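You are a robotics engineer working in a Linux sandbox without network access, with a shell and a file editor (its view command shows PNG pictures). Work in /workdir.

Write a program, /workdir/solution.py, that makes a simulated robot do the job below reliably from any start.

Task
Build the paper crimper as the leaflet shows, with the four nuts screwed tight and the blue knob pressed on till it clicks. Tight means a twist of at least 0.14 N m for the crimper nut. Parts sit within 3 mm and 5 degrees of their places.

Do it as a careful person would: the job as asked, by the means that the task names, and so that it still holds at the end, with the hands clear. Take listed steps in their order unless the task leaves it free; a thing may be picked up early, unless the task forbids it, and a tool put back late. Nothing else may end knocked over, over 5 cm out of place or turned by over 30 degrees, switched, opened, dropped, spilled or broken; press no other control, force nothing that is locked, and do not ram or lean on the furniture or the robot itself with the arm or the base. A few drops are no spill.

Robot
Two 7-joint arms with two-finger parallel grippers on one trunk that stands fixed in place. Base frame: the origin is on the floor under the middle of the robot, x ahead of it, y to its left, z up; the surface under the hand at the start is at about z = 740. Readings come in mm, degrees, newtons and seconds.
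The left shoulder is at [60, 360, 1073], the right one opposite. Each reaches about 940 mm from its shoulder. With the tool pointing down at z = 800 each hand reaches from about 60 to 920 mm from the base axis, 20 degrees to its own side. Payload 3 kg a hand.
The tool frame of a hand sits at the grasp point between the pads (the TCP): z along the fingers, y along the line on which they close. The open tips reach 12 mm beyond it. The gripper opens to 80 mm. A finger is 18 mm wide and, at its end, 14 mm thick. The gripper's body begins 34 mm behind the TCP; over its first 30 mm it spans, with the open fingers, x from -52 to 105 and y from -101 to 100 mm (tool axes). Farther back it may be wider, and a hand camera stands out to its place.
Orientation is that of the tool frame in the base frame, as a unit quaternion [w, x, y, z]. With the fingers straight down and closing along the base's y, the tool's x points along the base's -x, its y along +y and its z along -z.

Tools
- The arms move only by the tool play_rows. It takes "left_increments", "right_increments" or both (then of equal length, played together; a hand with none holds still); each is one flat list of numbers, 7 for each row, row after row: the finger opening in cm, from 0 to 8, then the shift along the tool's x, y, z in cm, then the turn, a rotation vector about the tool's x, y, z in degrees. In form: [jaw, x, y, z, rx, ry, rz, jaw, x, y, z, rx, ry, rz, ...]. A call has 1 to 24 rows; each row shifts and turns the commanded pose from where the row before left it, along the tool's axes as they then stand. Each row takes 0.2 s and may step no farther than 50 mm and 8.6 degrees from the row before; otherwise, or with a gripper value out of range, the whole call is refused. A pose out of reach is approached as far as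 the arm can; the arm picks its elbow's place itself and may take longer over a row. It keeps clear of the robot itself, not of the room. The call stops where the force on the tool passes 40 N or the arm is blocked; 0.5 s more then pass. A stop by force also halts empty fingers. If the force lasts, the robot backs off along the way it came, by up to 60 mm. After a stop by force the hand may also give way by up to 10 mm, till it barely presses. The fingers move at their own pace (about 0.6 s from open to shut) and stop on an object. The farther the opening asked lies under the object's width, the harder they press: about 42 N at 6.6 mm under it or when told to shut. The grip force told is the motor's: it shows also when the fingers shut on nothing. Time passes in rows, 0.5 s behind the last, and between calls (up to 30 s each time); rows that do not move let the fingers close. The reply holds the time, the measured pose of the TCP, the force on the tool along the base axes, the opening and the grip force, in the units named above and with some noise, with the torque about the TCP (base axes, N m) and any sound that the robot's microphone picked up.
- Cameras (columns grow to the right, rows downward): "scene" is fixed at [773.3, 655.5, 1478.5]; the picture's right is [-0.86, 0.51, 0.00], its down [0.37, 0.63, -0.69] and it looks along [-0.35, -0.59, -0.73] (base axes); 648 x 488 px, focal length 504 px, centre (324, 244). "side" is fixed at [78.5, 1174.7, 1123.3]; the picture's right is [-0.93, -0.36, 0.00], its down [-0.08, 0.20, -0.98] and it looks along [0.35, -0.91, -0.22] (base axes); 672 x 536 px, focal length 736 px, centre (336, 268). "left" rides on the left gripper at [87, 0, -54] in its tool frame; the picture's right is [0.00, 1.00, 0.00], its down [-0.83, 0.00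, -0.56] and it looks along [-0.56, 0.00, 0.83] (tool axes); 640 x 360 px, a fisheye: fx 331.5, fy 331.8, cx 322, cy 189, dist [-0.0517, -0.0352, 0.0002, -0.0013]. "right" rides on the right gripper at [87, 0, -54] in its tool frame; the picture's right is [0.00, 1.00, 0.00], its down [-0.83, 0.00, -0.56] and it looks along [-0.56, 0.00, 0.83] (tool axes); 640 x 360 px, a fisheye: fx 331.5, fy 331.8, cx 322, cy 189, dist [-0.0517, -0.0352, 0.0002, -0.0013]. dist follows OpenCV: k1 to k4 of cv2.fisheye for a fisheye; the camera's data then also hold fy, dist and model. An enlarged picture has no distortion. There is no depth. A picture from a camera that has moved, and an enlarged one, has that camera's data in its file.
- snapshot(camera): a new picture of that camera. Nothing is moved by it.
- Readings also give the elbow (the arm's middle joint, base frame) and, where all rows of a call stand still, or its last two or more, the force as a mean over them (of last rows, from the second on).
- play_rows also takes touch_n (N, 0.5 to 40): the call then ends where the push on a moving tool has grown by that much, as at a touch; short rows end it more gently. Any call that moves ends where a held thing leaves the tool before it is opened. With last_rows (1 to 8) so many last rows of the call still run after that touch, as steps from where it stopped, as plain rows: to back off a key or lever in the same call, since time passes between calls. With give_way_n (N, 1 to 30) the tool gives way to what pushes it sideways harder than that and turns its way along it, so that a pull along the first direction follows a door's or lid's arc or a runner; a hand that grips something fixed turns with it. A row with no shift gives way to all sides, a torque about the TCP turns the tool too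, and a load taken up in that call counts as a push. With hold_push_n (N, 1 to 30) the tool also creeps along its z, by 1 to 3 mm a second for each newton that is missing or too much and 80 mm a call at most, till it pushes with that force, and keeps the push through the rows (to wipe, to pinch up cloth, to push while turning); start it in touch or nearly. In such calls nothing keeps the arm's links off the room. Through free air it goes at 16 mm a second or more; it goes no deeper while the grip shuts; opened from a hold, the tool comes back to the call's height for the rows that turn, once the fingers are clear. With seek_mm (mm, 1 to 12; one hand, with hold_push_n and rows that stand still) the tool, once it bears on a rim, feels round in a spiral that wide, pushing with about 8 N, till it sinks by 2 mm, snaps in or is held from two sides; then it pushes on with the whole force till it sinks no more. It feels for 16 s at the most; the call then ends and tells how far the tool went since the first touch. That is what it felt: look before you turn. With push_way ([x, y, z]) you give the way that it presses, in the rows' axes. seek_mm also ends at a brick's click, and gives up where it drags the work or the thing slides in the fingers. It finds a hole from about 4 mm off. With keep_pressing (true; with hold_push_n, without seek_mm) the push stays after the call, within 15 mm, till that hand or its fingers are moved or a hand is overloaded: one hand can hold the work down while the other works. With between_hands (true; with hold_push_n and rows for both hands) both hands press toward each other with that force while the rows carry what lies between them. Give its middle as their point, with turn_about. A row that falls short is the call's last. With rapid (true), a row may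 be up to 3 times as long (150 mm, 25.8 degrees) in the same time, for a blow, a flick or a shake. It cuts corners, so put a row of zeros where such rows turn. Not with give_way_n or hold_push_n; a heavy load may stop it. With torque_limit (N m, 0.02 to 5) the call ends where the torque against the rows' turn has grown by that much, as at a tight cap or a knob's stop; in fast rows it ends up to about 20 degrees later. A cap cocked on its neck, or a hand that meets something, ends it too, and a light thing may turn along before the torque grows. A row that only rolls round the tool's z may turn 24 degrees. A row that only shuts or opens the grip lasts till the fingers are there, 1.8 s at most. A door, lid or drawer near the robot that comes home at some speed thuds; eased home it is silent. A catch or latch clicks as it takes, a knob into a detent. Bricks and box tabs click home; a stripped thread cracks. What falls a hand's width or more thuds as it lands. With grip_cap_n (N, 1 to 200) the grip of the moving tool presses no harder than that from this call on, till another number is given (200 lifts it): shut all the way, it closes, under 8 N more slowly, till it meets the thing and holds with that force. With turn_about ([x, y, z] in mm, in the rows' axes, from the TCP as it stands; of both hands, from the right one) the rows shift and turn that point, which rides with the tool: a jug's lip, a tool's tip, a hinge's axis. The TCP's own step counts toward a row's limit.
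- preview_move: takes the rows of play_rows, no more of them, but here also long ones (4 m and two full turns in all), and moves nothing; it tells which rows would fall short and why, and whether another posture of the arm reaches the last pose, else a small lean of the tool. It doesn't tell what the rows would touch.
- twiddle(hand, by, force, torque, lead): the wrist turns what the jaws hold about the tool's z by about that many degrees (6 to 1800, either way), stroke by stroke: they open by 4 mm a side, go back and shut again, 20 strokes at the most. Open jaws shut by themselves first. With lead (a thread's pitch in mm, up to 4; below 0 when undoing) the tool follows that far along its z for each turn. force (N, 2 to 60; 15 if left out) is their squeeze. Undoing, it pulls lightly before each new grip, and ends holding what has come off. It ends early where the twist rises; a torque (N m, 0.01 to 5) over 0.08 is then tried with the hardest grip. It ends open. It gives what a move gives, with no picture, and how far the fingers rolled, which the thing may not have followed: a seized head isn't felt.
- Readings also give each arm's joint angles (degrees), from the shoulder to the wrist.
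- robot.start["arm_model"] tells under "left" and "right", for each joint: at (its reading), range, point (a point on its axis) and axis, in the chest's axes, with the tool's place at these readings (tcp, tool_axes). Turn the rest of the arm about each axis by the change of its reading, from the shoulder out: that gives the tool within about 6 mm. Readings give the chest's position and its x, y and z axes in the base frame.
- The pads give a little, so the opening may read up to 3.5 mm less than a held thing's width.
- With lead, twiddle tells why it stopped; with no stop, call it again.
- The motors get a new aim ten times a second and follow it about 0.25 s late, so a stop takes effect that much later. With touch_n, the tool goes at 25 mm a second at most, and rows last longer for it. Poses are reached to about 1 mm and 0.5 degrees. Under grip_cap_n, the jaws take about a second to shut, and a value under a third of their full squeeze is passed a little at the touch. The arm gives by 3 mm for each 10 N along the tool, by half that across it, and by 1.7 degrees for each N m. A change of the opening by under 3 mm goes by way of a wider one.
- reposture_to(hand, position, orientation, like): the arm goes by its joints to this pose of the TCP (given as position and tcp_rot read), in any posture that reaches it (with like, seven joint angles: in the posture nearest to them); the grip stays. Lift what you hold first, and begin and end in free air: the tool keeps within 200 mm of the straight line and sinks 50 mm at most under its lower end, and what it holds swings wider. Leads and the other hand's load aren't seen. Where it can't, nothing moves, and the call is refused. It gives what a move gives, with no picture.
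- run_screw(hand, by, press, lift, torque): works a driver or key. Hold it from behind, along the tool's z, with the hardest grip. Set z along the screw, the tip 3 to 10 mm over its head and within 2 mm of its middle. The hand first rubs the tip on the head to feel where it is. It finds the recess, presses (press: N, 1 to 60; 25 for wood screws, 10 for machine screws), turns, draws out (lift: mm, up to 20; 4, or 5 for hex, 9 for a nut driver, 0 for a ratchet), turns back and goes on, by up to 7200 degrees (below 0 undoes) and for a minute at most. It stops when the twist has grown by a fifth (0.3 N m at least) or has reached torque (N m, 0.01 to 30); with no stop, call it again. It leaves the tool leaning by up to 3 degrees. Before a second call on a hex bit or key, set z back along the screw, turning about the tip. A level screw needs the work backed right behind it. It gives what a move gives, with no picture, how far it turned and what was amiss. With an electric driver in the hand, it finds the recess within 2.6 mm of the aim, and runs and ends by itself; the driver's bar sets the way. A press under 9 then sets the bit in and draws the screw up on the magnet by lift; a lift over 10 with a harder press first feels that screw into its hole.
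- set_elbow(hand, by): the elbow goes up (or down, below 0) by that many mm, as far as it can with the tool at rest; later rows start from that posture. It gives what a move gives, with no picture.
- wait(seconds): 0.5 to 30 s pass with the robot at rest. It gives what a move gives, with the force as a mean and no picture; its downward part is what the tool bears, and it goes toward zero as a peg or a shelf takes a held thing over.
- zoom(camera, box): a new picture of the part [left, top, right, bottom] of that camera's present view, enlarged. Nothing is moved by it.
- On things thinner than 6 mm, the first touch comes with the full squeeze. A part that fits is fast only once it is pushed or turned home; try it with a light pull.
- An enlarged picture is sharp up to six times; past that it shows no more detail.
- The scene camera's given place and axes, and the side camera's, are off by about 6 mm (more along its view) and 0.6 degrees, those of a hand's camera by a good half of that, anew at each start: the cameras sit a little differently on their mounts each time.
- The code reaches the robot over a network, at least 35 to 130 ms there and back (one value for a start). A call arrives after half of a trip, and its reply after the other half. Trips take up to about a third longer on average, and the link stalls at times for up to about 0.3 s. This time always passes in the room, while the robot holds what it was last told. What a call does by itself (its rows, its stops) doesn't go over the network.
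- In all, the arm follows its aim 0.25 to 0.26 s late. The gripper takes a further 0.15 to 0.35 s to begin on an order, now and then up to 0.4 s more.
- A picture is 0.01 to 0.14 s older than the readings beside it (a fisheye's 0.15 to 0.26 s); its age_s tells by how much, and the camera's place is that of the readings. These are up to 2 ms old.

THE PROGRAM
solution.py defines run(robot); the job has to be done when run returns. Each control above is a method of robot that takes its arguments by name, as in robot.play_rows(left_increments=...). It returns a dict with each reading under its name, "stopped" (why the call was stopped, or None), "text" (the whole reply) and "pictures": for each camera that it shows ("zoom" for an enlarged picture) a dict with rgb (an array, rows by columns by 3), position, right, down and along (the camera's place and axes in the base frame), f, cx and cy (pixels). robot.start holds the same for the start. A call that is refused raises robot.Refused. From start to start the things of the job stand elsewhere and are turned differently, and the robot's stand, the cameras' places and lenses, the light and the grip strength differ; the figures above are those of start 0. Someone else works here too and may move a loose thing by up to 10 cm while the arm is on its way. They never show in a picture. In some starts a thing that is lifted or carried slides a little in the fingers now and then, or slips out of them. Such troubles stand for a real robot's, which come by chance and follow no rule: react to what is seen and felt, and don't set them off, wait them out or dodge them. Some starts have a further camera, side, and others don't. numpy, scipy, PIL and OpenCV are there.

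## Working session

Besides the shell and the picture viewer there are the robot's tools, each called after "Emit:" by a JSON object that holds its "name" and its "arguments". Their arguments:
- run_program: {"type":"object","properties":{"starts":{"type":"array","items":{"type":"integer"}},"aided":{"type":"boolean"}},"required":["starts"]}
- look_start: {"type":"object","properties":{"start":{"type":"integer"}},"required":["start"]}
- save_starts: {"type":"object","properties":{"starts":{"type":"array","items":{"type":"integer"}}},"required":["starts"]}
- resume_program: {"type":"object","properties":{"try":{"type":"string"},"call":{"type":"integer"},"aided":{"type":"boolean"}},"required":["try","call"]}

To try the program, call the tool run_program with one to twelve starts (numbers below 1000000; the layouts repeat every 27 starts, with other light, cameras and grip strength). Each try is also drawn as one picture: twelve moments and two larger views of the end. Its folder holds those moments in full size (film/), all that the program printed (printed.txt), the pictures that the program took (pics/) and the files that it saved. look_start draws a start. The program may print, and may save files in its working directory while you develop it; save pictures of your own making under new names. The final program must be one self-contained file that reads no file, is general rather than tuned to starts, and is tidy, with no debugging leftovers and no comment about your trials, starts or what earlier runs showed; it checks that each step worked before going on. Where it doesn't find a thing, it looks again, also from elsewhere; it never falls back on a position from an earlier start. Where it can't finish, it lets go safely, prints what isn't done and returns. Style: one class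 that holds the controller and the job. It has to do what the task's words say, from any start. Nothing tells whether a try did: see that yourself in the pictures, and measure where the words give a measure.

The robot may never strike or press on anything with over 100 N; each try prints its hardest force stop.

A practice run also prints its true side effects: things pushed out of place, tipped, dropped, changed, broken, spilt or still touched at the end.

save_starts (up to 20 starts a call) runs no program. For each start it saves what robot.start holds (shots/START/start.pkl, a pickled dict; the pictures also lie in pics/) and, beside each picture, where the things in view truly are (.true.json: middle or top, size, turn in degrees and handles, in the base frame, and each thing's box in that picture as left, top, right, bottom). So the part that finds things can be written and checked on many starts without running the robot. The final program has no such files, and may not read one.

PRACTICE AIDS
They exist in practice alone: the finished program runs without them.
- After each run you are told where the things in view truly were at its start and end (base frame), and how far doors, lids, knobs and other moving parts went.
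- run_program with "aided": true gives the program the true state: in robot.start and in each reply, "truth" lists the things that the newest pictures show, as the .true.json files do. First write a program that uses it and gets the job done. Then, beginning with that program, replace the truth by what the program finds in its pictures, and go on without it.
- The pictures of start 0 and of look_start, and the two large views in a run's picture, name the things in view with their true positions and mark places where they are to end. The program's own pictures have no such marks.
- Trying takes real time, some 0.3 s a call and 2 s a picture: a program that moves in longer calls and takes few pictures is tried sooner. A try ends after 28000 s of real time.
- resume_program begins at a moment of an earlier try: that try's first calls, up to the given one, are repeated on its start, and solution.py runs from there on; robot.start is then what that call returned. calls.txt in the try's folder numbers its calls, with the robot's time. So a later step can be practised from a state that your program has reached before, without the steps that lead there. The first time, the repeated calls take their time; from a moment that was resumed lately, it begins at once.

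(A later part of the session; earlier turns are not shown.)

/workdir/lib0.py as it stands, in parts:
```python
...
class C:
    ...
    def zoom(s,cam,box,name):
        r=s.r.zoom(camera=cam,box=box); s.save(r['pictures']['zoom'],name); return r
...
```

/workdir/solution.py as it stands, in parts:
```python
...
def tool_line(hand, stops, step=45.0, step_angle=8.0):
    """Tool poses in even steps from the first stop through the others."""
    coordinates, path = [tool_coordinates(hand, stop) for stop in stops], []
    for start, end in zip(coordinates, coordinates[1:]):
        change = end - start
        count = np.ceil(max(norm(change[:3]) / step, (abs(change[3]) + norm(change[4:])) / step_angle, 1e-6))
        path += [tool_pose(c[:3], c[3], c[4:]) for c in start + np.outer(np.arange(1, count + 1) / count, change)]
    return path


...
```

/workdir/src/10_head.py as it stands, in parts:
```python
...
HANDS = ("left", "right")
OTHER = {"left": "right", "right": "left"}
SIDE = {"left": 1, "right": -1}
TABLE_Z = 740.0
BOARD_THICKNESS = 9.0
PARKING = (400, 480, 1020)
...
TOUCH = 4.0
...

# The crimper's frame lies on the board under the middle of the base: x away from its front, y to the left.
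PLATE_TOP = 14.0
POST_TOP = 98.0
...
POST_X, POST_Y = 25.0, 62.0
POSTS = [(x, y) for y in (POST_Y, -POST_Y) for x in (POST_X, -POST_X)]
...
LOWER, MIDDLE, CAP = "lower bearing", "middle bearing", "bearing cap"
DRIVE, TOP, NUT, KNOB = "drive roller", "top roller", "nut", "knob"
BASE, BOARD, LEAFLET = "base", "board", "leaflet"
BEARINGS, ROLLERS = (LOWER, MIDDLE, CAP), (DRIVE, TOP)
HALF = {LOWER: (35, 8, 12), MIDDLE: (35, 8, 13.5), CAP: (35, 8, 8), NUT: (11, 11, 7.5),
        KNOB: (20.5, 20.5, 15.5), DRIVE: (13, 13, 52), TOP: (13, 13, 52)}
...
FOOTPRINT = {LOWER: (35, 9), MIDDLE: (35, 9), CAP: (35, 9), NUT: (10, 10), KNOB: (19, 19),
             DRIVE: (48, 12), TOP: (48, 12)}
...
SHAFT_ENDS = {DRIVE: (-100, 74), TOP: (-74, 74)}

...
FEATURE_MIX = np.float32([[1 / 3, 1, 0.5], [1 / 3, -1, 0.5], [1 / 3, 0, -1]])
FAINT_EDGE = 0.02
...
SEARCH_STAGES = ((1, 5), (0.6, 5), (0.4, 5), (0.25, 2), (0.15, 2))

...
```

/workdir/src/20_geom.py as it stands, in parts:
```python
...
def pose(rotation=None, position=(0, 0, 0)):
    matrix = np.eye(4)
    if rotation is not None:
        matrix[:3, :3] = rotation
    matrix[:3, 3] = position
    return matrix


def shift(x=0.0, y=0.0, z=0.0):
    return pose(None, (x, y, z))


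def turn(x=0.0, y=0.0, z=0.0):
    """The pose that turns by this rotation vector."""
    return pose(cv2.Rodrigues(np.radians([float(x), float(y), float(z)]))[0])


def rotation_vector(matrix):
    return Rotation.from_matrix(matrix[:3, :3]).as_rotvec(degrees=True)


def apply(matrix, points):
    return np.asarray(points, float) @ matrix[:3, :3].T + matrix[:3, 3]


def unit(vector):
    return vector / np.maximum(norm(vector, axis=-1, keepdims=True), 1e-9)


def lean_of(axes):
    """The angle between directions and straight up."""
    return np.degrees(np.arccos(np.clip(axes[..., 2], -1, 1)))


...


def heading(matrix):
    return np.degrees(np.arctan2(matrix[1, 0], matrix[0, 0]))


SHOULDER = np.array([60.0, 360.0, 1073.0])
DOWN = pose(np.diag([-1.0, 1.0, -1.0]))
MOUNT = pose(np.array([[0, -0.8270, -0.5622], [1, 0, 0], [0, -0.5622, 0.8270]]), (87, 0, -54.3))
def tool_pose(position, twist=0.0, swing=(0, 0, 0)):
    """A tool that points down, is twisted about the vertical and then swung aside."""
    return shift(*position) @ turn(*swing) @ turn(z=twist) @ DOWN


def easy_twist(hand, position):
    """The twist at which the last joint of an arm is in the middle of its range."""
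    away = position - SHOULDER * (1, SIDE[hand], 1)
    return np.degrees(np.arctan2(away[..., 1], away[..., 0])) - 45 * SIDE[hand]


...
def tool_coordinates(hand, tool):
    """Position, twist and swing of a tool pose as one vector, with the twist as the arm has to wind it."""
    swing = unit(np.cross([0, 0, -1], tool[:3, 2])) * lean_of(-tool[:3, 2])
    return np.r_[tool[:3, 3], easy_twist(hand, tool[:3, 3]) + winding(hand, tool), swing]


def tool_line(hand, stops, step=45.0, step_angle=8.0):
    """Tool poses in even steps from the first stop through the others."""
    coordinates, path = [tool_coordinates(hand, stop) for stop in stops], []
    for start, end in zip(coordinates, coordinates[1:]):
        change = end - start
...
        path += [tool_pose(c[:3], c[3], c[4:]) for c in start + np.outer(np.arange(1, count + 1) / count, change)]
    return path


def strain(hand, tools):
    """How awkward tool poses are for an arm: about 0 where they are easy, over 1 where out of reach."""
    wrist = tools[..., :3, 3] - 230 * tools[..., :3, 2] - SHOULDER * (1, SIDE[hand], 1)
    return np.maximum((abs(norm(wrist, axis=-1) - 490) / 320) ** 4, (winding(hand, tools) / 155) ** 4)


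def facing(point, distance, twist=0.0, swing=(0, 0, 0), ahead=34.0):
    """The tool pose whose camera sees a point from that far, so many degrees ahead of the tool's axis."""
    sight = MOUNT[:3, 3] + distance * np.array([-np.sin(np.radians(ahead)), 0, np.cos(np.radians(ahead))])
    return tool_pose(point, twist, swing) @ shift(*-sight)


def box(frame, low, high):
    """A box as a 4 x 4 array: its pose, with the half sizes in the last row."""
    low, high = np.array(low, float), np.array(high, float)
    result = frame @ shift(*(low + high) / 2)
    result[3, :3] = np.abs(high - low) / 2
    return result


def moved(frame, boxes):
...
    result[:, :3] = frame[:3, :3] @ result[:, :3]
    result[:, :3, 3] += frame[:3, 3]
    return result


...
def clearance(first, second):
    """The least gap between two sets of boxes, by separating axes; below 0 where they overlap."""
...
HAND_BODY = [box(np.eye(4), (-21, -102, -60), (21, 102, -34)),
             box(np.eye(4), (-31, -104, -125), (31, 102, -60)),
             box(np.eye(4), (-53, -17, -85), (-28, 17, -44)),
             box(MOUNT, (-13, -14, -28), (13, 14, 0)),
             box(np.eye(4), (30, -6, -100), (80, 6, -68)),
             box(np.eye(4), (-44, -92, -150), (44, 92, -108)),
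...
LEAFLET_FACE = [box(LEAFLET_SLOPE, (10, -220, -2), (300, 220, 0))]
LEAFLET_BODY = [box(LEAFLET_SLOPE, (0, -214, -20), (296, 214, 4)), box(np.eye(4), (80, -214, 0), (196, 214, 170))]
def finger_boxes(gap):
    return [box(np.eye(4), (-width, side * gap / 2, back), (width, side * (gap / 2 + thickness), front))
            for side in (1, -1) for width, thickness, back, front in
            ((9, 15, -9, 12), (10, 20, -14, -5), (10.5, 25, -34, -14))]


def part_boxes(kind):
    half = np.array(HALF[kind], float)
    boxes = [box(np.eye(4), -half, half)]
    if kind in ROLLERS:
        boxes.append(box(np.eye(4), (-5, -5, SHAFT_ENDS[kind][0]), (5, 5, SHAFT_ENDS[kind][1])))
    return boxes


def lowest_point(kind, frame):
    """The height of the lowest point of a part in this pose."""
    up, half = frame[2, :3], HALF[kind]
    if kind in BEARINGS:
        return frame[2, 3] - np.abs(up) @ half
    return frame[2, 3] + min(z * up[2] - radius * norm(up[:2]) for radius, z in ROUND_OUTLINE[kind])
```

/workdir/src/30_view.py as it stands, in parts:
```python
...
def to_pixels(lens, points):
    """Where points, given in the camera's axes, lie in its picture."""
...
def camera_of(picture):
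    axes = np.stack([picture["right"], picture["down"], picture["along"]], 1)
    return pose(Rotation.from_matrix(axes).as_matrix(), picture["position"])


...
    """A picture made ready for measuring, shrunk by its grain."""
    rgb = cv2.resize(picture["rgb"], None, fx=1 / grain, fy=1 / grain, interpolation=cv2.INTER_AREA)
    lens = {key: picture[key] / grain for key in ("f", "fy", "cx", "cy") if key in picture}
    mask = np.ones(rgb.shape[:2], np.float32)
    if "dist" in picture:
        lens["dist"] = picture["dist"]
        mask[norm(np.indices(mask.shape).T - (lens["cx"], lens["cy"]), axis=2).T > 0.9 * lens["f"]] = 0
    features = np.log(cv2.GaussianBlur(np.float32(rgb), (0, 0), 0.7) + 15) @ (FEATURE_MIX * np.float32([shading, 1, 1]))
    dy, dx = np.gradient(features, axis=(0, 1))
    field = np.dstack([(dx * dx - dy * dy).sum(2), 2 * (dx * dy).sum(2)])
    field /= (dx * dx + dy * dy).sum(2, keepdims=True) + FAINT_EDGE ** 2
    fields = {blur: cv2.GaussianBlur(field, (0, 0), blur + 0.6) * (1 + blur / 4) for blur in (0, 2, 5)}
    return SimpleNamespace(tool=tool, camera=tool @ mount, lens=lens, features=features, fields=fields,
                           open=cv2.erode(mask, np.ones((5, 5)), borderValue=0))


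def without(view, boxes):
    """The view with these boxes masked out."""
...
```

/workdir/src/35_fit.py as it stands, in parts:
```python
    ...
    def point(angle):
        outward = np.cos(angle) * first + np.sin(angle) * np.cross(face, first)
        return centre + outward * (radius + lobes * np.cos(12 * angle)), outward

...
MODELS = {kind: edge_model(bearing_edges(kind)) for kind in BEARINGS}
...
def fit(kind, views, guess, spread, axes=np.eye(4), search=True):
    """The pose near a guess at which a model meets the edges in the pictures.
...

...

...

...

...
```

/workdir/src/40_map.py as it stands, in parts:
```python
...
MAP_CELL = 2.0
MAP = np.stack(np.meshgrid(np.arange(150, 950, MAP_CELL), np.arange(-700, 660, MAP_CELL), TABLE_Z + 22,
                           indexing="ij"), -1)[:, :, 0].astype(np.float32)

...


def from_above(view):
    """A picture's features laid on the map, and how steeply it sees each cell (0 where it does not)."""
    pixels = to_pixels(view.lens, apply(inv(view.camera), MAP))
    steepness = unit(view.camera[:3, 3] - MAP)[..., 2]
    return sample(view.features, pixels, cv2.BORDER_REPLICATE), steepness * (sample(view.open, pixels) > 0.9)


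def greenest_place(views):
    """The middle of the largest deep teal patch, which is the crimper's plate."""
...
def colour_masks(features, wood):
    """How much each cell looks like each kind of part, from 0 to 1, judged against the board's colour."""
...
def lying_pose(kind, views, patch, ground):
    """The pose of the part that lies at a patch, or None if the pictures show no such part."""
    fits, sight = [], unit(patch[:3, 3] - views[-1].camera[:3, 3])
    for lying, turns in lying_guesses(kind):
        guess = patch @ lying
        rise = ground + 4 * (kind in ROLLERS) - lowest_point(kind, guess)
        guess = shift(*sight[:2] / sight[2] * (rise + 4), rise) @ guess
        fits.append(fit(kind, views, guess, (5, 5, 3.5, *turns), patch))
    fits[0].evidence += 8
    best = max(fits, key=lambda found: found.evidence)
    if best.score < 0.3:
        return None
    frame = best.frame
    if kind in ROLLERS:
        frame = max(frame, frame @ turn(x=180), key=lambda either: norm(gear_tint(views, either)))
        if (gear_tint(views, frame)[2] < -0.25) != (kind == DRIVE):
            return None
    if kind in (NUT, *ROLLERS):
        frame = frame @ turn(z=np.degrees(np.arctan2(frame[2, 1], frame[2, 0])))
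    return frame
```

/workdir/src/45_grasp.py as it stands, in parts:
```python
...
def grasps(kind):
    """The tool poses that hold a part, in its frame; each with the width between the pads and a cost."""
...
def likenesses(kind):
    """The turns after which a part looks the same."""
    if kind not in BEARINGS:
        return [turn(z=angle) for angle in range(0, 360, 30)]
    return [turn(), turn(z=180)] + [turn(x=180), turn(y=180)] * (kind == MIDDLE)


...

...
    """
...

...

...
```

```bash
cd /workdir && python3 - <<'E'
s=open('src/10_head.py').read()
s=s.replace('''FAINT_EDGE = 0.02
''','''FAINT_EDGE = 0.02
# How much brightness counts beside colour for the edges of a thing.
SHADING = {LOWER: 1.0, MIDDLE: 0.3, CAP: 0.3, NUT: 0.1, KNOB: 0.3, DRIVE: 0.3, TOP: 0.3, BASE: 1.0}
''')
s=s.replace('''SHAFT_ENDS = {''','''# Where round parts are held: the height on the axis, how far the TCP stays behind that, and the width.
ROUND_GRIP = {NUT: (2.5, 5, 21.5), KNOB: (7.5, 2, 40), DRIVE: (0, 2, 26), TOP: (0, 2, 26)}
SHAFT_ENDS = {''')
s=s.replace('''PARKING = (400, 480, 1020)
''','''PARKING = (400, 480, 1020)
FINGER_ROOM = 9.0
TOUCH = 4.0
TORQUE = 0.22
''')
s=s.replace('''POST_X, POST_Y''','''TIGHT_NUT_Z = 88.5
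POST_X, POST_Y''',1)
s+='''
SURVEY_STOPS = (("right", 680, -280), ("right", 360, -280), ("left", 680, 380), ("left", 360, 380),
                ("left", 360, 60), ("left", 680, 60))
SURVEY_SHIFTS = ((0, 0), (-50, 90), (40, -90))
# Distance, twist, swing and sideways shift of the poses from which a camera is calibrated.
CALIBRATION_STOPS = ((240, 0, (0, 0, 0), 80), (240, 0, (0, 0, 0), -80), (190, 70, (0, 0, 0), 0),
                     (190, 0, (25, 0, 0), 0), (190, 0, (-25, 0, 0), 0), (190, -70, (0, 0, 0), 0),
                     (170, 0, (0, -12, 0), 0))


'''
open('src/10_head.py','w').write(s)

s=open('src/30_view.py').read()
s=s.replace("def make_view(picture, tool, mount, grain=1.0):","def make_view(picture, tool, mount, grain=1.0, shading=1.0):")
s=s.replace("+ 15) @ FEATURE_MIX","+ 15) @ (FEATURE_MIX * np.float32([shading, 1, 1]))")
open('src/30_view.py','w').write(s)

s=open('src/35_fit.py').read()
s+='''

def calibrated(fits, base):
    """The camera mount and the base pose that best explain fits of the base from several tool poses."""
    marks = np.array([(x * grow, y * grow, z) for x, y in POSTS for grow, z in ((1, POST_TOP), (1.4, PLATE_TOP))])
    sights = [unit(apply(inv(found.view.camera) @ found.frame, marks)) for found in fits]

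    def unpack(values):
        return MOUNT @ shift(*values[:3]) @ turn(*values[3:6]), base @ shift(*values[6:9]) @ turn(z=values[9])

    def misses(values):
        mount, frame = unpack(values)
        expected = [unit(apply(inv(found.view.tool @ mount) @ frame, marks)) for found in fits]
        return np.r_[1000 * np.ravel(np.subtract(expected, sights)), values / (4, 4, 6, 0.6, 0.6, 0.6, 20, 20, 10, 5)]

    solution = least_squares(misses, np.zeros(10), loss="soft_l1")
    if np.median(abs(solution.fun)) > 2:
        raise RuntimeError("the pictures of the base do not agree")
    return unpack(solution.x)
'''
open('src/35_fit.py','w').write(s)

s=open('src/40_map.py').read()
s=s.replace("best.score < 0.33","best.score < 0.3")
open('src/40_map.py','w').write(s)

s=open('src/45_grasp.py').read()
a=s.index('def seat(')
s=s[:a]+'''def make_seats():
    """The places of the parts in the crimper's frame, step by step as on the leaflet.

    Each has the way in, how far the part is engaged along that way, and how far it may slide by itself.
    """
    def seat(kind, frame, way=-Z):
        engaged = 15 if kind == KNOB else POST_TOP - lowest_point(kind, frame)
        return SimpleNamespace(kind=kind, frame=frame, way=way, engaged=engaged,
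                               slide=engaged / 2 * (kind in BEARINGS), filled=False, done=False)

    def pair(kind, height):
        return [seat(kind, shift(0, y, height)) for y in (POST_Y, -POST_Y)]

    return [pair(LOWER, 26), [seat(DRIVE, shift(z=38) @ turn(x=-90))],
            pair(MIDDLE, 51.5), [seat(TOP, shift(z=65) @ turn(x=-90))],
            pair(CAP, 73), [seat(NUT, shift(x, y, 95)) for x, y in POSTS],
            [seat(KNOB, shift(0, -100.5, 38) @ turn(x=90), Y)]]
'''
open('src/45_grasp.py','w').write(s)
E
cat > src/50_motion.py <<'E'


class CrimperBuilder:
    """The robot's controls, what is known of the table, and the job. A setback raises RuntimeError."""

    def __init__(self, robot):
        self.robot, self.state = robot, robot.start
        self.opening = {hand: 80.0 for hand in HANDS}
        self.mount = {hand: MOUNT for hand in HANDS}
        self.level = {}
        self.base = self.board = self.leaflet = self.held = None
        self.sightings, self.dead_ends, self.snags = [], [], []
        self.surveys, self.clicked = 0, False
        self.steps = make_seats()
        self.seats = [seat for step in self.steps for seat in step]

    # ------------------------------------------------------------ what stands where

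    def crimper(self):
        things = [box(self.base, (x - 3, y - 3, 0), (x + 3, y + 3, POST_TOP)) for x, y in POSTS]
        for seat in self.seats:
            if seat.filled:
                things += list(moved(self.base @ seat.frame, part_boxes(seat.kind)))
        return things

    def fixed_things(self):
        if self.base is None:
            return []
        ground = [box(self.board, (-163, -373, -20), (163, 373, 0)),
                  box(self.board, (-900, -900, -30), (900, 900, -BOARD_THICKNESS)),
                  box(self.base, (-48, -82, 0), (48, 82, PLATE_TOP))]
        return ground + self.crimper() + list(moved(self.leaflet, LEAFLET_BODY))

    def loose_things(self, but=()):
        """Rough boxes round the parts that were sighted, except for those at the given boxes."""
        things = [box(sighting.frame, (*np.negative(FOOTPRINT[sighting.kind]), -22), (*FOOTPRINT[sighting.kind], 12))
                  for sighting in self.sightings
                  if sighting.score > 0.7 and clearance([box(sighting.frame, (0, 0, -20), (0, 0, 10))], but) > 13]
        return things + self.snags

    def off_board(self, points):
        """How far points lie outside the board; below 0 where they are on it."""
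        return (abs(apply(inv(self.board), points)[..., :2]) - (160, 370)).max(-1)

    # ------------------------------------------------------------ moving

    def tool(self, hand):
        rotation = Rotation.from_quat(np.roll(self.state[hand + "_tcp_rot"], -1)).as_matrix()
        return pose(rotation, self.state[hand + "_position"])

    def gap(self, hand):
        return self.state[hand + "_finger_gap"]

    def load(self, hand):
        """The boxes of what a hand holds, in its own frame."""
        if self.held is None or self.held.hand != hand:
            return []
        return list(moved(self.held.part, part_boxes(self.held.kind)))

    def rows(self, hand, path):
        steps = [inv(last) @ tool for last, tool in zip([self.tool(hand)] + path, path)]
        return [[self.opening[hand] / 10, *step[:3, 3] / 10, *rotation_vector(step)] for step in steps]

    def play(self, hand, path, rest=0, **options):
        """Moves a hand along a path and rests for some rows; tells whether it got through."""
        rows = self.rows(hand, path) + rest * [[self.opening[hand] / 10] + 6 * [0.0]]
        for first in range(0, len(rows), 24):
            increments = {hand + "_increments": np.ravel(rows[first:first + 24]).tolist()}
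            self.state = self.robot.play_rows(**increments, **options)
            sounds = self.state["text"].partition("heard")[2]
            self.clicked |= "snap" in sounds or "click" in sounds
            if self.state["stopped"]:
                return False
        return True

    def move(self, hand, goal, step=45.0, **options):
        return self.play(hand, tool_line(hand, [self.tool(hand), goal], step), **options)

    def feel(self, hand, goal, force=TOUCH):
        """Moves slowly toward a pose until the hand touches something; tells whether it got there."""
        return self.move(hand, goal, step=4, touch_n=force)

    def shifted(self, hand, offset):
        return shift(*offset) @ self.tool(hand)

    def set_fingers(self, hand, opening):
        self.opening[hand] = min(opening, 80)
        self.play(hand, [], rest=3)

    def steady(self, hand):
        """Waits till a hand has come to rest."""
        for _ in range(4):
            before = self.tool(hand)
            self.play(hand, [], rest=1)
            if norm(self.tool(hand)[:3, 3] - before[:3, 3]) < 0.4:
                return

    def reaches(self, hand, stops):
        if strain(hand, np.array(stops)).max() > 1:
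            return False
        path = tool_line(hand, [self.tool(hand)] + stops, 400, 60)
        reply = self.robot.preview_move(**{hand + "_increments": np.ravel(self.rows(hand, path)).tolist()})
        return "fall short" not in reply["text"]

    def route(self, hand, goal):
        """A path that rises, crosses over the loose parts and clear of all else, and sinks to a pose."""
        start = self.tool(hand)
        shape = HAND_BODY + finger_boxes(max(self.opening[hand], self.gap(hand))) + self.load(hand)
        things = self.fixed_things() + [box(np.eye(4), (0, -900, 0), (1200, 900, TABLE_Z + 42))]
        for height, detour in ((0, 0), (840, 0), (870, 0), (900, 0), (940, 0), (900, 100), (940, 180),
                               (1000, 100), (1050, 0)):
            crossing = [shift(z=max(0, height - end[2, 3])) @ end for end in (start, goal)]
            if detour:
                middle = np.mean([tool_coordinates(hand, stop) for stop in crossing], 0)
                crossing.insert(1, tool_pose(middle[:3] - (detour, 0, 0), middle[3], middle[4:]))
            if all(clearance(moved(tool, shape), things) > 18 for tool in crossing + tool_line(hand, crossing, 20)):
                return tool_line(hand, [start] + crossing + [goal])
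        raise RuntimeError(f"there is no clear way for the {hand} hand")

    def go(self, hand, goal):
        if not self.play(hand, self.route(hand, goal)):
            raise RuntimeError(f"the {hand} hand was stopped on its way: {self.state['stopped']}")

    def park(self, hand):
        parking = tool_pose(np.multiply(PARKING, (1, SIDE[hand], 1)))
        if norm(parking[:3, 3] - self.tool(hand)[:3, 3]) > 30:
            self.go(hand, parking)

    def travel(self, hand, goal):
        """Takes a hand to a pose and brings it to rest there, with the other hand out of the way."""
        self.park(OTHER[hand])
        self.go(hand, goal)
        self.steady(hand)
E
cat > src/60_looking.py <<'E'

    # ------------------------------------------------------------ looking

    def picture(self, hand, points=None):
        """A picture from a hand's camera, enlarged to the region that holds these points."""
        if points is not None:
            lens = self.robot.start["pictures"][hand]
            pixels = to_pixels(lens, apply(inv(self.tool(hand) @ self.mount[hand]), points))
            size, side = np.array(lens["rgb"].shape[1::-1]), max(np.ptp(pixels, axis=0).max(), 60)
            if side <= size.min():
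                corner = np.clip((pixels.min(0) + pixels.max(0) - side) / 2, 0, size - side)
                return self.robot.zoom(camera=hand, box=[int(v) for v in (*corner, *corner + side)])["pictures"]["zoom"]
        return self.robot.snapshot(camera=hand)["pictures"][hand]

    def view_of(self, hand, picture, grain=1.0, shading=1.0):
        tool = pose((camera_of(picture) @ inv(MOUNT))[:3, :3], self.tool(hand)[:3, 3])
        view = make_view(picture, tool, self.mount[hand], grain, shading)
        return without(view, moved(tool, finger_boxes(self.gap(hand))))

    def close_views(self, hand, kind, points):
        """A coarse and a fine view of a thing that lies among these points."""
        picture = self.picture(hand, points)
        detail = picture["f"] / norm(np.mean(points, 0) - picture["position"])
        return [self.view_of(hand, picture, max(1, detail / wanted), SHADING[kind])
                for wanted in (2.3 if kind == NUT else 1.5, 4)]

    def measure(self, hand, kind, guess, spread, axes=np.eye(4), hidden=()):
        """Fits a thing near a guess from where the hand stands, first coarsely and then finely."""
        margin = (2 * max(spread[:3]) + 3) * np.r_[np.eye(3), -np.eye(3)]
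        points = (apply(guess, MODELS[kind].edges[0])[:, None] + margin).reshape(-1, 3)
        coarse, fine = (without(view, hidden) for view in self.close_views(hand, kind, points))
        found = fit(kind, [coarse], guess, spread, axes)
        found.frame, found.view = fit(kind, [fine], found.frame, spread, axes, search=False).frame, fine
        return found

    def measure_base(self, hand):
        """Measures where the base stands now, for it slides easily."""
        guess = shift(*self.base[:2, 3], self.level[hand]) @ turn(z=heading(self.base))
        for spread in (2, 8, 20):
            found = self.measure(hand, BASE, guess, (spread, spread, 0.2, 0.05, 0.05, spread / 2),
                                 hidden=moved(self.tool(hand), self.load(hand)))
            if found.score > 0.4:
                self.base = shift(*found.frame[:2, 3], self.level[hand]) @ turn(z=heading(found.frame))
                return
        raise RuntimeError("the base is not where it was")

    def measure_held(self):
        """Measures how the part sits in the fingers."""
        held, tool = self.held, self.tool(self.held.hand)
        self.check_grip()
        for spread in (1, 4):
            found = self.measure(held.hand, held.kind, tool @ held.part,
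                                 (2 * spread, 0.3, spread, 0.4, 2.5 * spread, 0.4), tool)
            if found.score > 0.4:
                held.part = inv(found.view.tool) @ found.frame
                return
        raise RuntimeError(f"the {held.kind} has turned in the fingers")

    def height_in(self, hand, seat):
        """How far a part is seen short of its seat; raises if it is not seen there."""
        frame, spread = self.base @ seat.frame, 0.7 + 3 * abs(seat.way)
        found = self.measure(hand, seat.kind, frame, (*spread, 1, 10 if seat.kind == KNOB else 1, 1), self.base)
        if found.score < 0.25:
            raise RuntimeError(f"the {seat.kind} is not seen in its place")
        return (seat.frame - inv(self.base) @ found.frame)[:3, 3] @ seat.way

    def calibrate(self, hand):
        """Finds out how a camera sits on its hand by looking at the base from all round."""
        middle, fits = apply(self.base, (0, 0, POST_TOP)), []
        ahead = easy_twist(hand, middle) + 45 * SIDE[hand]
        self.park(OTHER[hand])
        for distance, twist, swing, aside in CALIBRATION_STOPS:
            stop = facing(middle, distance, ahead + twist, apply(turn(z=ahead), swing), 27) @ shift(y=aside)
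            if self.reaches(hand, [stop]):
                self.travel(hand, stop)
                fits.append(self.measure(hand, BASE, self.base, (6, 6, 5, 0.5, 0.5, 2)))
        fits = [found for found in fits if found.score > 0.5]
        if len(fits) < 4:
            raise RuntimeError(f"the {hand} camera has too few good views of the base")
        self.mount[hand], self.base = calibrated(fits, self.base)
        self.level[hand] = self.base[2, 3]
        self.board[2, 3], self.leaflet[2, 3] = self.level[hand], self.level[hand] - BOARD_THICKNESS

    # ------------------------------------------------------------ finding

    def survey(self):
        """Looks over the whole table, each time from other places, and notes where everything is."""
        dx, dy = SURVEY_SHIFTS[self.surveys % len(SURVEY_SHIFTS)]
        self.surveys, views = self.surveys + 1, []
        for hand, x, y in SURVEY_STOPS:
            self.opening[hand] = 80
            distance, swing = (440, 0) if x > 500 else (400, 25)
            self.travel(hand, facing((x + dx, y + dy, TABLE_Z + 10), distance, swing=(0, swing, 0)))
            views.append(self.view_of(hand, self.picture(hand)))
        level = np.mean(list(self.level.values()) or TABLE_Z + BOARD_THICKNESS)
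        guesses = [shift(*greenest_place(views)[:2], level) @ turn(z=angle) @ shift(y=aside)
                   for angle, aside in ((0, 0), (0, 25), (0, -25), (15, 0), (-15, 0))]
        guesses += [] if self.base is None else [self.base]
        found = max((fit(BASE, views, guess, (10, 10, 0.5, 0.05, 0.05, 5)) for guess in guesses),
                    key=lambda option: option.score)
        if found.score < 0.3:
            raise RuntimeError("the base was not found")
        self.base = shift(*found.frame[:2, 3], level) @ turn(z=heading(found.frame))
        self.board = fit(BOARD, views, self.base, (12, 12, 0.1, 0.01, 0.01, 2)).frame
        self.leaflet = fit(LEAFLET, views, self.board @ shift(165, 0, -BOARD_THICKNESS), (1, 40, 0.1, 0.01, 0.3, 1.5)).frame
        self.sightings = []
        for view in views:
            self.note(view)

    def note(self, view):
        """Spots parts in a view. They replace earlier sightings where it sees well, and are returned."""
        features, steepness = from_above(without(view, self.crimper() + list(moved(self.leaflet, LEAFLET_FACE))))
        wood = (self.off_board(MAP) < -10) & (abs(apply(inv(self.board), MAP)[..., 1]) > 125) & (steepness > 0.5)
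        if wood.sum() < 300:
            return []
        masks = colour_masks(features, np.median(features[wood], 0))
        fresh = [sighting for kind in {seat.kind for seat in self.seats if not seat.filled}
                 for sighting in spot(kind, masks[kind] * (steepness > 0.6))]
        well_seen = cv2.erode(np.float32(steepness), np.ones((35, 35))) > 0.8
        self.sightings = fresh + [old for old in self.sightings if not well_seen[map_cell(old.frame)]]
        return fresh

    def misses_at(self, sighting):
        return sum(kind == sighting.kind and apart(frame, sighting.frame) < 25 for kind, frame in self.dead_ends)

    def promise(self, sighting):
        far_off = max(0, self.off_board(sighting.frame[:3, 3]) - 40)
        return sighting.score - far_off / 200 - 0.3 * self.misses_at(sighting)

    def viewpoints(self, point, span, skip):
        """A hand and two poses side by side from which it sees a place; the best ones may be skipped."""
        options, things, crimper = [], self.fixed_things(), self.crimper()
        for hand, twist, (ahead, swing) in product(HANDS, (0, 45, -45, 90, -90), ((26, 0), (38, 0), (38, 20))):
            tool = facing(point, 205 + span / 2, twist, turn(z=twist)[:3, 1] * swing, ahead)
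            pair = sorted((tool @ shift(y=side * 45) for side in (1, -1)), key=lambda stop: apart(stop, self.tool(hand)))
            sight = [box(shift(*place), (-12, -12, -6), (12, 12, 6))
                     for stop in pair for place in np.linspace(point, (stop @ MOUNT)[:3, 3], 12)[1:]]
            cost = (strain(hand, np.array(pair)).max() + abs(point[1] - SHOULDER[1] * SIDE[hand]) / 500
                    + abs(twist) / 200 + (ahead + swing) / 100 + (clearance(sight, crimper) < 0))
            options.append((cost, hand, pair))
        for _, hand, pair in sorted(options, key=lambda option: option[0])[2 * skip:]:
            if all(clearance(moved(stop, HAND_BODY), things) > 20 for stop in pair) and self.reaches(hand, pair):
                return hand, pair
        return None, []

    def inspect(self, sighting):
        """The pose of the part at a sighting, from two close looks, or None if there is none."""
        kind, patch, seen, views = sighting.kind, sighting.frame, False, []
        span = max(HALF[kind]) + 18 + 20 * (kind in ROLLERS)
        hand, stops = self.viewpoints(patch[:3, 3], span, self.misses_at(sighting))
        for stop in stops:
            self.opening[hand] = 80
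            self.travel(hand, stop)
            near = [fresh for fresh in self.note(self.view_of(hand, self.picture(hand)))
                    if fresh.kind == kind and apart(fresh.frame, sighting.frame) < 30]
            if near:
                patch, seen = max(near, key=lambda fresh: fresh.score).frame, True
            views.append(self.close_views(hand, kind, apply(patch, span * np.r_[np.eye(3), -np.eye(3)]))[0])
        if not seen:
            return None
        sunk = np.clip(self.off_board(patch[:3, 3]) / 30 + 0.5, 0, 1)
        return lying_pose(kind, views, patch, self.board[2, 3] - sunk * BOARD_THICKNESS)

    def find(self, kind):
        """The pose of a loose part of this kind."""
        for least in (0.55, 0.4, 0.25):
            for _ in range(5):
                best = max((one for one in self.sightings if one.kind == kind), key=self.promise, default=None)
                if best is None or self.promise(best) < least:
                    break
                frame = self.inspect(best)
                if frame is not None:
                    return frame
                self.dead_ends.append((kind, best.frame))
            self.survey()
        raise RuntimeError(f"no {kind} was found")
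E
cat > src/70_handling.py <<'E'

    # ------------------------------------------------------------ planning

    def holds(self, kind, frame):
        """The ways to pick a part up that clear all fixed things, each with a cost."""
        fixed, loose, found = self.fixed_things(), self.loose_things(but=moved(frame, part_boxes(kind))), []
        for grasp, width, cost in grasps(kind):
            lean = lean_of(-(frame @ grasp)[:3, 2])
            if lean > 55 or abs((frame @ grasp)[2, 1]) > 0.35:
                continue
            shape = HAND_BODY + finger_boxes(width + FINGER_ROOM)
            for back in (0, 2.5, 5):
                tool = frame @ grasp @ shift(z=-back)
                if clearance(moved(tool, shape), fixed) > 1.5:
                    cost += (lean / 45) ** 2 + back / 15 + max(0, 3 - clearance(moved(tool, shape), loose)) / 15
                    found += [SimpleNamespace(kind=kind, hand=hand, tool=tool, part=inv(tool) @ frame, width=width,
                                              cost=cost + strain(hand, tool), reached=None) for hand in HANDS]
                    break
        return found

    def release_height(self, hold, seat, frame):
        """How near to its seat the hand can bring a part before the hand touches anything."""
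        shape, things = HAND_BODY + finger_boxes(hold.width + FINGER_ROOM), self.fixed_things()
        for height in np.arange(np.ceil(seat.engaged), -1, -1):
            if clearance(moved(self.base @ shift(*-seat.way * height) @ frame @ inv(hold.part), shape), things) < 2:
                return height + 1
        return 0

    def has_room(self, hold, goal, frame):
        """Whether a hand can bring a part into a goal and let go of it there."""
        if goal.seat:
            return self.release_height(hold, goal.seat, inv(self.base) @ frame) <= goal.seat.slide
        hand = list(moved(frame @ inv(hold.part), HAND_BODY + finger_boxes(hold.width + FINGER_ROOM)))
        part = list(moved(frame, part_boxes(hold.kind)))
        return (clearance(hand, self.fixed_things()) > 2 and clearance(part, self.crimper()) > 15
                and clearance(hand + part, goal.neighbours) > 0)

    def choose(self, holds, goals):
        """The easiest hold, goal and pose of the part in it that the arm can manage, or None."""
        if not holds or not goals:
            return None
        targets = [(goal, goal.frame @ likeness) for goal in goals for likeness in likenesses(holds[0].kind)]
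        frames, prices = np.array([frame for _, frame in targets]), np.array([goal.cost for goal, _ in targets])
        costs = []
        for hold in holds:
            tools = frames @ inv(hold.part)
            leans, strains = lean_of(-tools[:, :3, 2]), strain(hold.hand, tools)
            camera_high_enough = tools[:, 2, 0] > (-0.3 if goals[0].seat else -0.55)
            usable = (leans < 70) & (strains < 1) & camera_high_enough & (abs(tools[:, 2, 1]) < 0.35)
            costs.append(np.where(usable, hold.cost + prices + 1.2 * (leans / 45) ** 2 + strains, np.inf))
        costs, refusals = np.array(costs), 0
        for i, j in zip(*np.unravel_index(np.argsort(costs, axis=None)[:1500], costs.shape)):
            hold, (goal, frame) = holds[i], targets[j]
            if costs[i, j] == np.inf or refusals > 30:
                break
            if hold.reached is False or not self.has_room(hold, goal, frame):
                continue
            hold.reached = hold.reached or self.reaches(hold.hand, [shift(z=50) @ hold.tool, hold.tool])
            tool = frame @ inv(hold.part)
            if hold.reached and self.reaches(hold.hand, [shift(z=100) @ tool, tool]):
                return hold, goal, frame
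            refusals += 1
        return None

    def free_spots(self, kind, roll, neighbours):
        """Goals on the emptiest spots of the board for a part that is rolled so far from upright."""
        def cost_of(spot):
            things = neighbours + self.crimper()
            room = min(apart(spot, thing) - thing[3, :2].max() / 2 for thing in things)
            efforts = [strain(hand, tool_pose(spot[:3, 3], easy_twist(hand, spot[:3, 3]))) for hand in HANDS]
            return max(0, 110 - room) / 40 + max(efforts)

        spots = [self.board @ shift(x, y) for x in (-115, -65, -15, 35) for y in range(-120, 321, 40)]
        goals = []
        for spot, angle, tilt in product(sorted(spots, key=cost_of)[:4], range(0, 360, 30), (0, 15, -15)):
            frame = spot @ turn(z=angle) @ turn(x=roll + tilt)
            goals.append(SimpleNamespace(frame=shift(z=spot[2, 3] - lowest_point(kind, frame)) @ frame, seat=None,
                                         cost=cost_of(spot) + abs(tilt) / 30, neighbours=neighbours))
        return goals

    def choose_spot(self, holds, neighbours):
        """A plan to put a part down on a free spot, as nearly upright as one move can turn it."""
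        for roll in (0, 90, 180) if holds else ():
            if holds[0].kind not in ROLLERS or roll == 90:
                plan = self.choose(holds, self.free_spots(holds[0].kind, roll, neighbours))
                if plan:
                    return plan
        return None

    # ------------------------------------------------------------ handling

    def check_grip(self):
        if not -4.5 < self.gap(self.held.hand) - self.held.width < 2.5:
            raise RuntimeError(f"the {self.held.kind} is not held as it should be")

    def pick(self, hold):
        hand, kind = hold.hand, hold.kind
        closing = hold.tool[:3, 1]
        near = shift(*16 * unit(Z - closing * closing[2]))
        self.opening[hand] = 80
        self.travel(hand, shift(z=40) @ near @ hold.tool)
        frame = hold.tool @ hold.part
        found = self.measure(hand, kind, frame, (1.5, 1.5, 0.7, 1, 1, 2))
        if found.score < 0.3 or apart(found.frame, frame) > 5:
            self.note(self.view_of(hand, self.picture(hand)))
            raise RuntimeError(f"the {kind} is no longer where it was")
        frame[:3, 3] = found.frame[:3, 3]
        grasp = frame @ inv(hold.part)
        self.opening[hand] = min(80, hold.width + FINGER_ROOM)
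        self.move(hand, shift(z=22) @ near @ grasp, rest=1)
        if self.feel(hand, near @ grasp):
            self.feel(hand, grasp)
        if self.tool(hand)[2, 3] > grasp[2, 3] + 4:
            self.snags += list(moved(self.shifted(hand, -5 * Z), finger_boxes(self.gap(hand))))
            self.move(hand, shift(z=40) @ near @ grasp)
            raise RuntimeError(f"a finger met something beside the {kind}")
        hold.part[:3, 3] = (inv(self.tool(hand)) @ frame)[:3, 3] * (1, 0, 1)
        self.set_fingers(hand, 0)
        self.held, self.snags = hold, []
        self.sightings = [old for old in self.sightings if apart(old.frame, frame) > 10 + FOOTPRINT[kind][1]]
        self.move(hand, self.shifted(hand, 15 * Z), step=8)
        self.move(hand, self.shifted(hand, 45 * Z))
        self.check_grip()

    def let_go(self):
        held, self.held = self.held, None
        self.set_fingers(held.hand, max(held.width, self.gap(held.hand)) + FINGER_ROOM)

    def put_down(self, frame):
        hand, kind, goal = self.held.hand, self.held.kind, frame @ inv(self.held.part)
        self.travel(hand, shift(z=45) @ goal)
        self.feel(hand, shift(z=-4) @ goal, 3)
        self.let_go()
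        self.move(hand, self.shifted(hand, 60 * Z), step=20)
        self.sightings.append(SimpleNamespace(kind=kind, frame=shift(*frame[:2, 3], MAP[0, 0, 2]), score=1.1))

    def insert(self, seat, frame):
        """Brings the held part into its seat, where it is to have this pose in the crimper's frame."""
        held, hand = self.held, self.held.hand

        def aim(height):
            return self.base @ shift(*-seat.way * height) @ frame @ inv(held.part)

        def height_now():
            return (frame - inv(self.base) @ self.tool(hand) @ held.part)[:3, 3] @ seat.way

        def lookout():
            hover = aim(seat.engaged + 12)
            return shift(z=max(0, self.base[2, 3] + POST_TOP + 35 - hover[2, 3])) @ hover

        self.travel(hand, lookout())
        for attempt in range(3):
            self.measure_base(hand)
            self.measure_held()
            release = self.release_height(held, seat, frame)
            if release > seat.slide + 3:
                raise RuntimeError(f"the {seat.kind} sits too badly in the fingers")
            way, depth = self.base[:3, :3] @ seat.way, release or -1.5
            self.move(hand, aim(seat.engaged + 12), step=25)
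            if seat.kind == KNOB:
                self.back_up()
            if all(self.feel(hand, aim(seat.engaged + gap)) for gap in (8, 5, 2)):
                self.feel(hand, aim(depth))
            if attempt and height_now() > seat.engaged - 3:
                self.play(hand, [], rest=3, hold_push_n=8, seek_mm=3, push_way=(way @ self.tool(hand)[:3, :3]).tolist())
            if release + 3 < height_now() < seat.engaged - 3:
                self.feel(hand, self.shifted(hand, way * (height_now() - depth)), 2 * TOUCH)
            if seat.kind == KNOB and height_now() < seat.engaged - 3:
                self.press_till_click(hand, way)
            home = self.clicked if seat.kind == KNOB else height_now() < release + 4
            seat.filled = home and self.gap(hand) > held.width / 2
            if seat.filled:
                self.let_go()
            self.move(hand, self.shifted(hand, -way * (seat.engaged + 12 - height_now())), step=15)
            if seat.kind == KNOB:
                self.move("left", self.shifted("left", 30 * way))
            self.move(hand, lookout())
            if seat.filled:
                return
            self.steady(hand)
        raise RuntimeError(f"the {seat.kind} does not go into its place")

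    def back_up(self):
        """Sets the left fingertips against the far bearings, so that the knob's push does not move the base."""
        def against(distance):
            return self.base @ tool_pose((0, POST_Y + distance, 46), -90, (-60, 0, 0)) @ turn(z=180)

        self.opening["left"], self.clicked = 24, False
        self.go("left", against(45))
        self.move("left", against(15), step=2, touch_n=3)

    def press_till_click(self, hand, way):
        for force in (15, 28):
            if not self.clicked:
                self.move(hand, self.shifted(hand, 15 * way), step=1.5, touch_n=force)

    def tighten(self, seat):
        """Runs a nut down its thread until it is tight, and sees that it has reached the cap."""
        seat.frame[2, 3], tight = TIGHT_NUT_Z, False

        def over(height):
            return tool_pose(apply(self.base @ seat.frame, (0, 0, HALF[NUT][2] + height)))

        hand = min(HANDS, key=lambda one: strain(one, over(0)) + apart(self.tool(one), over(0)) / 2000)
        for _ in range(7):
            self.opening[hand] = ROUND_GRIP[NUT][2] + FINGER_ROOM
            self.travel(hand, over(40))
            self.measure_base(hand)
            height = self.height_in(hand, seat)
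            if tight and height < 2:
                return
            if not all(self.feel(hand, over(max(height, 0) + gap)) for gap in (16, 8, 0)):
                continue
            self.state = self.robot.twiddle(hand=hand, by=1800, force=15, torque=TORQUE, lead=1.0)
            tight = "rose to the torque" in self.state["text"]
        raise RuntimeError("a nut does not get tight")
E
cat > src/80_job.py <<'E'

    # ------------------------------------------------------------ the job

    def get_ready(self):
        self.survey()
        for hand in HANDS:
            self.calibrate(hand)

    def add_part(self, seats):
        """Fetches a part and sets it into one of these seats, which is returned."""
        kind = seats[0].kind
        for _ in range(4):
            frame = self.find(kind)
            holds = self.holds(kind, frame)
            goals = [SimpleNamespace(frame=self.base @ seat.frame, seat=seat, cost=0) for seat in seats if not seat.filled]
            plan = (self.choose([hold for hold in holds if kind != KNOB or hold.hand == "right"], goals)
                    or self.choose_spot(holds, self.loose_things(but=moved(frame, part_boxes(kind)))))
            if plan is None:
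                self.dead_ends.append((kind, frame))
                continue
            hold, goal, frame = plan
            self.pick(hold)
            if goal.seat:
                self.insert(goal.seat, inv(self.base) @ frame)
                return goal.seat
            self.put_down(frame)
        raise RuntimeError(f"no {kind} can be taken up")

    def confirm(self, seat):
        """Sees that a part has reached its seat."""
        hand = min(HANDS, key=lambda one: apart(self.tool(one), self.base @ seat.frame))
        self.set_fingers(hand, 80)
        if abs(self.height_in(hand, seat)) > 3:
            raise RuntimeError(f"the {seat.kind} has not reached its place")

    def free_hands(self):
        """Puts down whatever is still held after a setback."""
        if self.held and self.gap(self.held.hand) < 3:
            self.held = None
        if self.held:
            self.held.reached = True
            plan = self.choose_spot([self.held], self.loose_things()) or self.choose_spot([self.held], [])
            if plan is None:
                raise RuntimeError(f"there is no place for the {self.held.kind}")
            self.put_down(plan[2])

    def persist(self, step, *arguments):
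        """Does a step, and after a setback does it again with free hands."""
        for attempts_left in range(6, -1, -1):
            try:
                self.free_hands()
                if attempts_left in (3, 1):
                    self.survey()
                return step(*arguments)
            except (RuntimeError, self.robot.Refused) as setback:
                if not attempts_left:
                    raise RuntimeError(setback) from setback

    def withdraw(self):
        for hand in HANDS:
            self.park(hand)

    def build(self):
        try:
            self.persist(self.get_ready)
            for seats in self.steps:
                for _ in seats:
                    seat = self.persist(self.add_part, seats)
                    self.persist(self.tighten if seat.kind == NUT else self.confirm, seat)
                    seat.done = True
            print("The paper crimper is built.")
        except RuntimeError as setback:
            print(f"Stopped: {setback}. Not done:", ", ".join(seat.kind for seat in self.seats if not seat.done))
        try:
            self.persist(self.withdraw)
        except RuntimeError as setback:
            print(f"The hands are not clear: {setback}.")


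def run(robot):
    CrimperBuilder(robot).build()
E
python3 - <<'E'
s=open('/workdir/src/20_geom.py').read()
s=s.replace('''def heading(''','''def apart(first, second):
    """The level distance between two poses."""
    return norm(first[:2, 3] - second[:2, 3])


def heading(''')
s=s.replace('''    result = np.array(boxes)
''','''    result = np.array(boxes).reshape(-1, 4, 4)
''')
s=s.replace("count = np.ceil(max(norm(change[:3]) / step, (abs(change[3]) + norm(change[4:])) / step_angle, 1e-6))","count = np.ceil(max(norm(change[:3]) / step, (abs(change[3]) + norm(change[4:])) / step_angle) - 1e-6)")
open('/workdir/src/20_geom.py','w').write(s)
s=open('/workdir/src/40_map.py').read()
s=s.replace('''def from_above(''','''def map_cell(frame):
    return tuple(np.int32(np.clip((frame[:2, 3] - MAP[0, 0, :2]) / MAP_CELL, 0, np.subtract(MAP.shape[:2], 1))))


def from_above(''')
open('/workdir/src/40_map.py','w').write(s)
E
cat src/[1-8]*.py > /tmp/s.py; python3 -c "
exec(open('/tmp/s.py').read())
np.set_printoptions(precision=2,suppress=True)
rz=lambda a:turn(z=a);ry=lambda a:turn(y=a)
print(rz(90)@ry(60)@DOWN);print(tool_pose((0,0,0),-90,(-60,0,0)));print(tool_pose((0,0,0),90,(-60,0,0)))
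for st in make_seats(): print([(s.kind,s.engaged) for s in st])
"; wc -l /tmp/s.py
```

```text
[[-0.   -1.   -0.    0.  ]
 [-0.5   0.   -0.87  0.  ]
 [ 0.87  0.   -0.5   0.  ]
 [ 0.    0.    0.    1.  ]]
[[-0.    1.    0.    0.  ]
 [ 0.5   0.   -0.87  0.  ]
 [-0.87 -0.   -0.5   0.  ]
 [ 0.    0.    0.    1.  ]]
[[-0.   -1.    0.    0.  ]
 [-0.5   0.   -0.87  0.  ]
 [ 0.87 -0.   -0.5   0.  ]
 [ 0.    0.    0.    1.  ]]
[('lower bearing', np.float64(84.0)), ('lower bearing', np.float64(84.0))]
[('drive roller', np.float64(73.0))]
[('middle bearing', np.float64(60.0)), ('middle bearing', np.float64(60.0))]
[('top roller', np.float64(46.0))]
[('bearing cap', np.float64(33.0)), ('bearing cap', np.float64(33.0))]
[('nut', np.float64(10.5)), ('nut', np.float64(10.5)), ('nut', np.float64(10.5)), ('nut', np.float64(10.5))]
[('knob', 15)]
1233 /tmp/s.py
```

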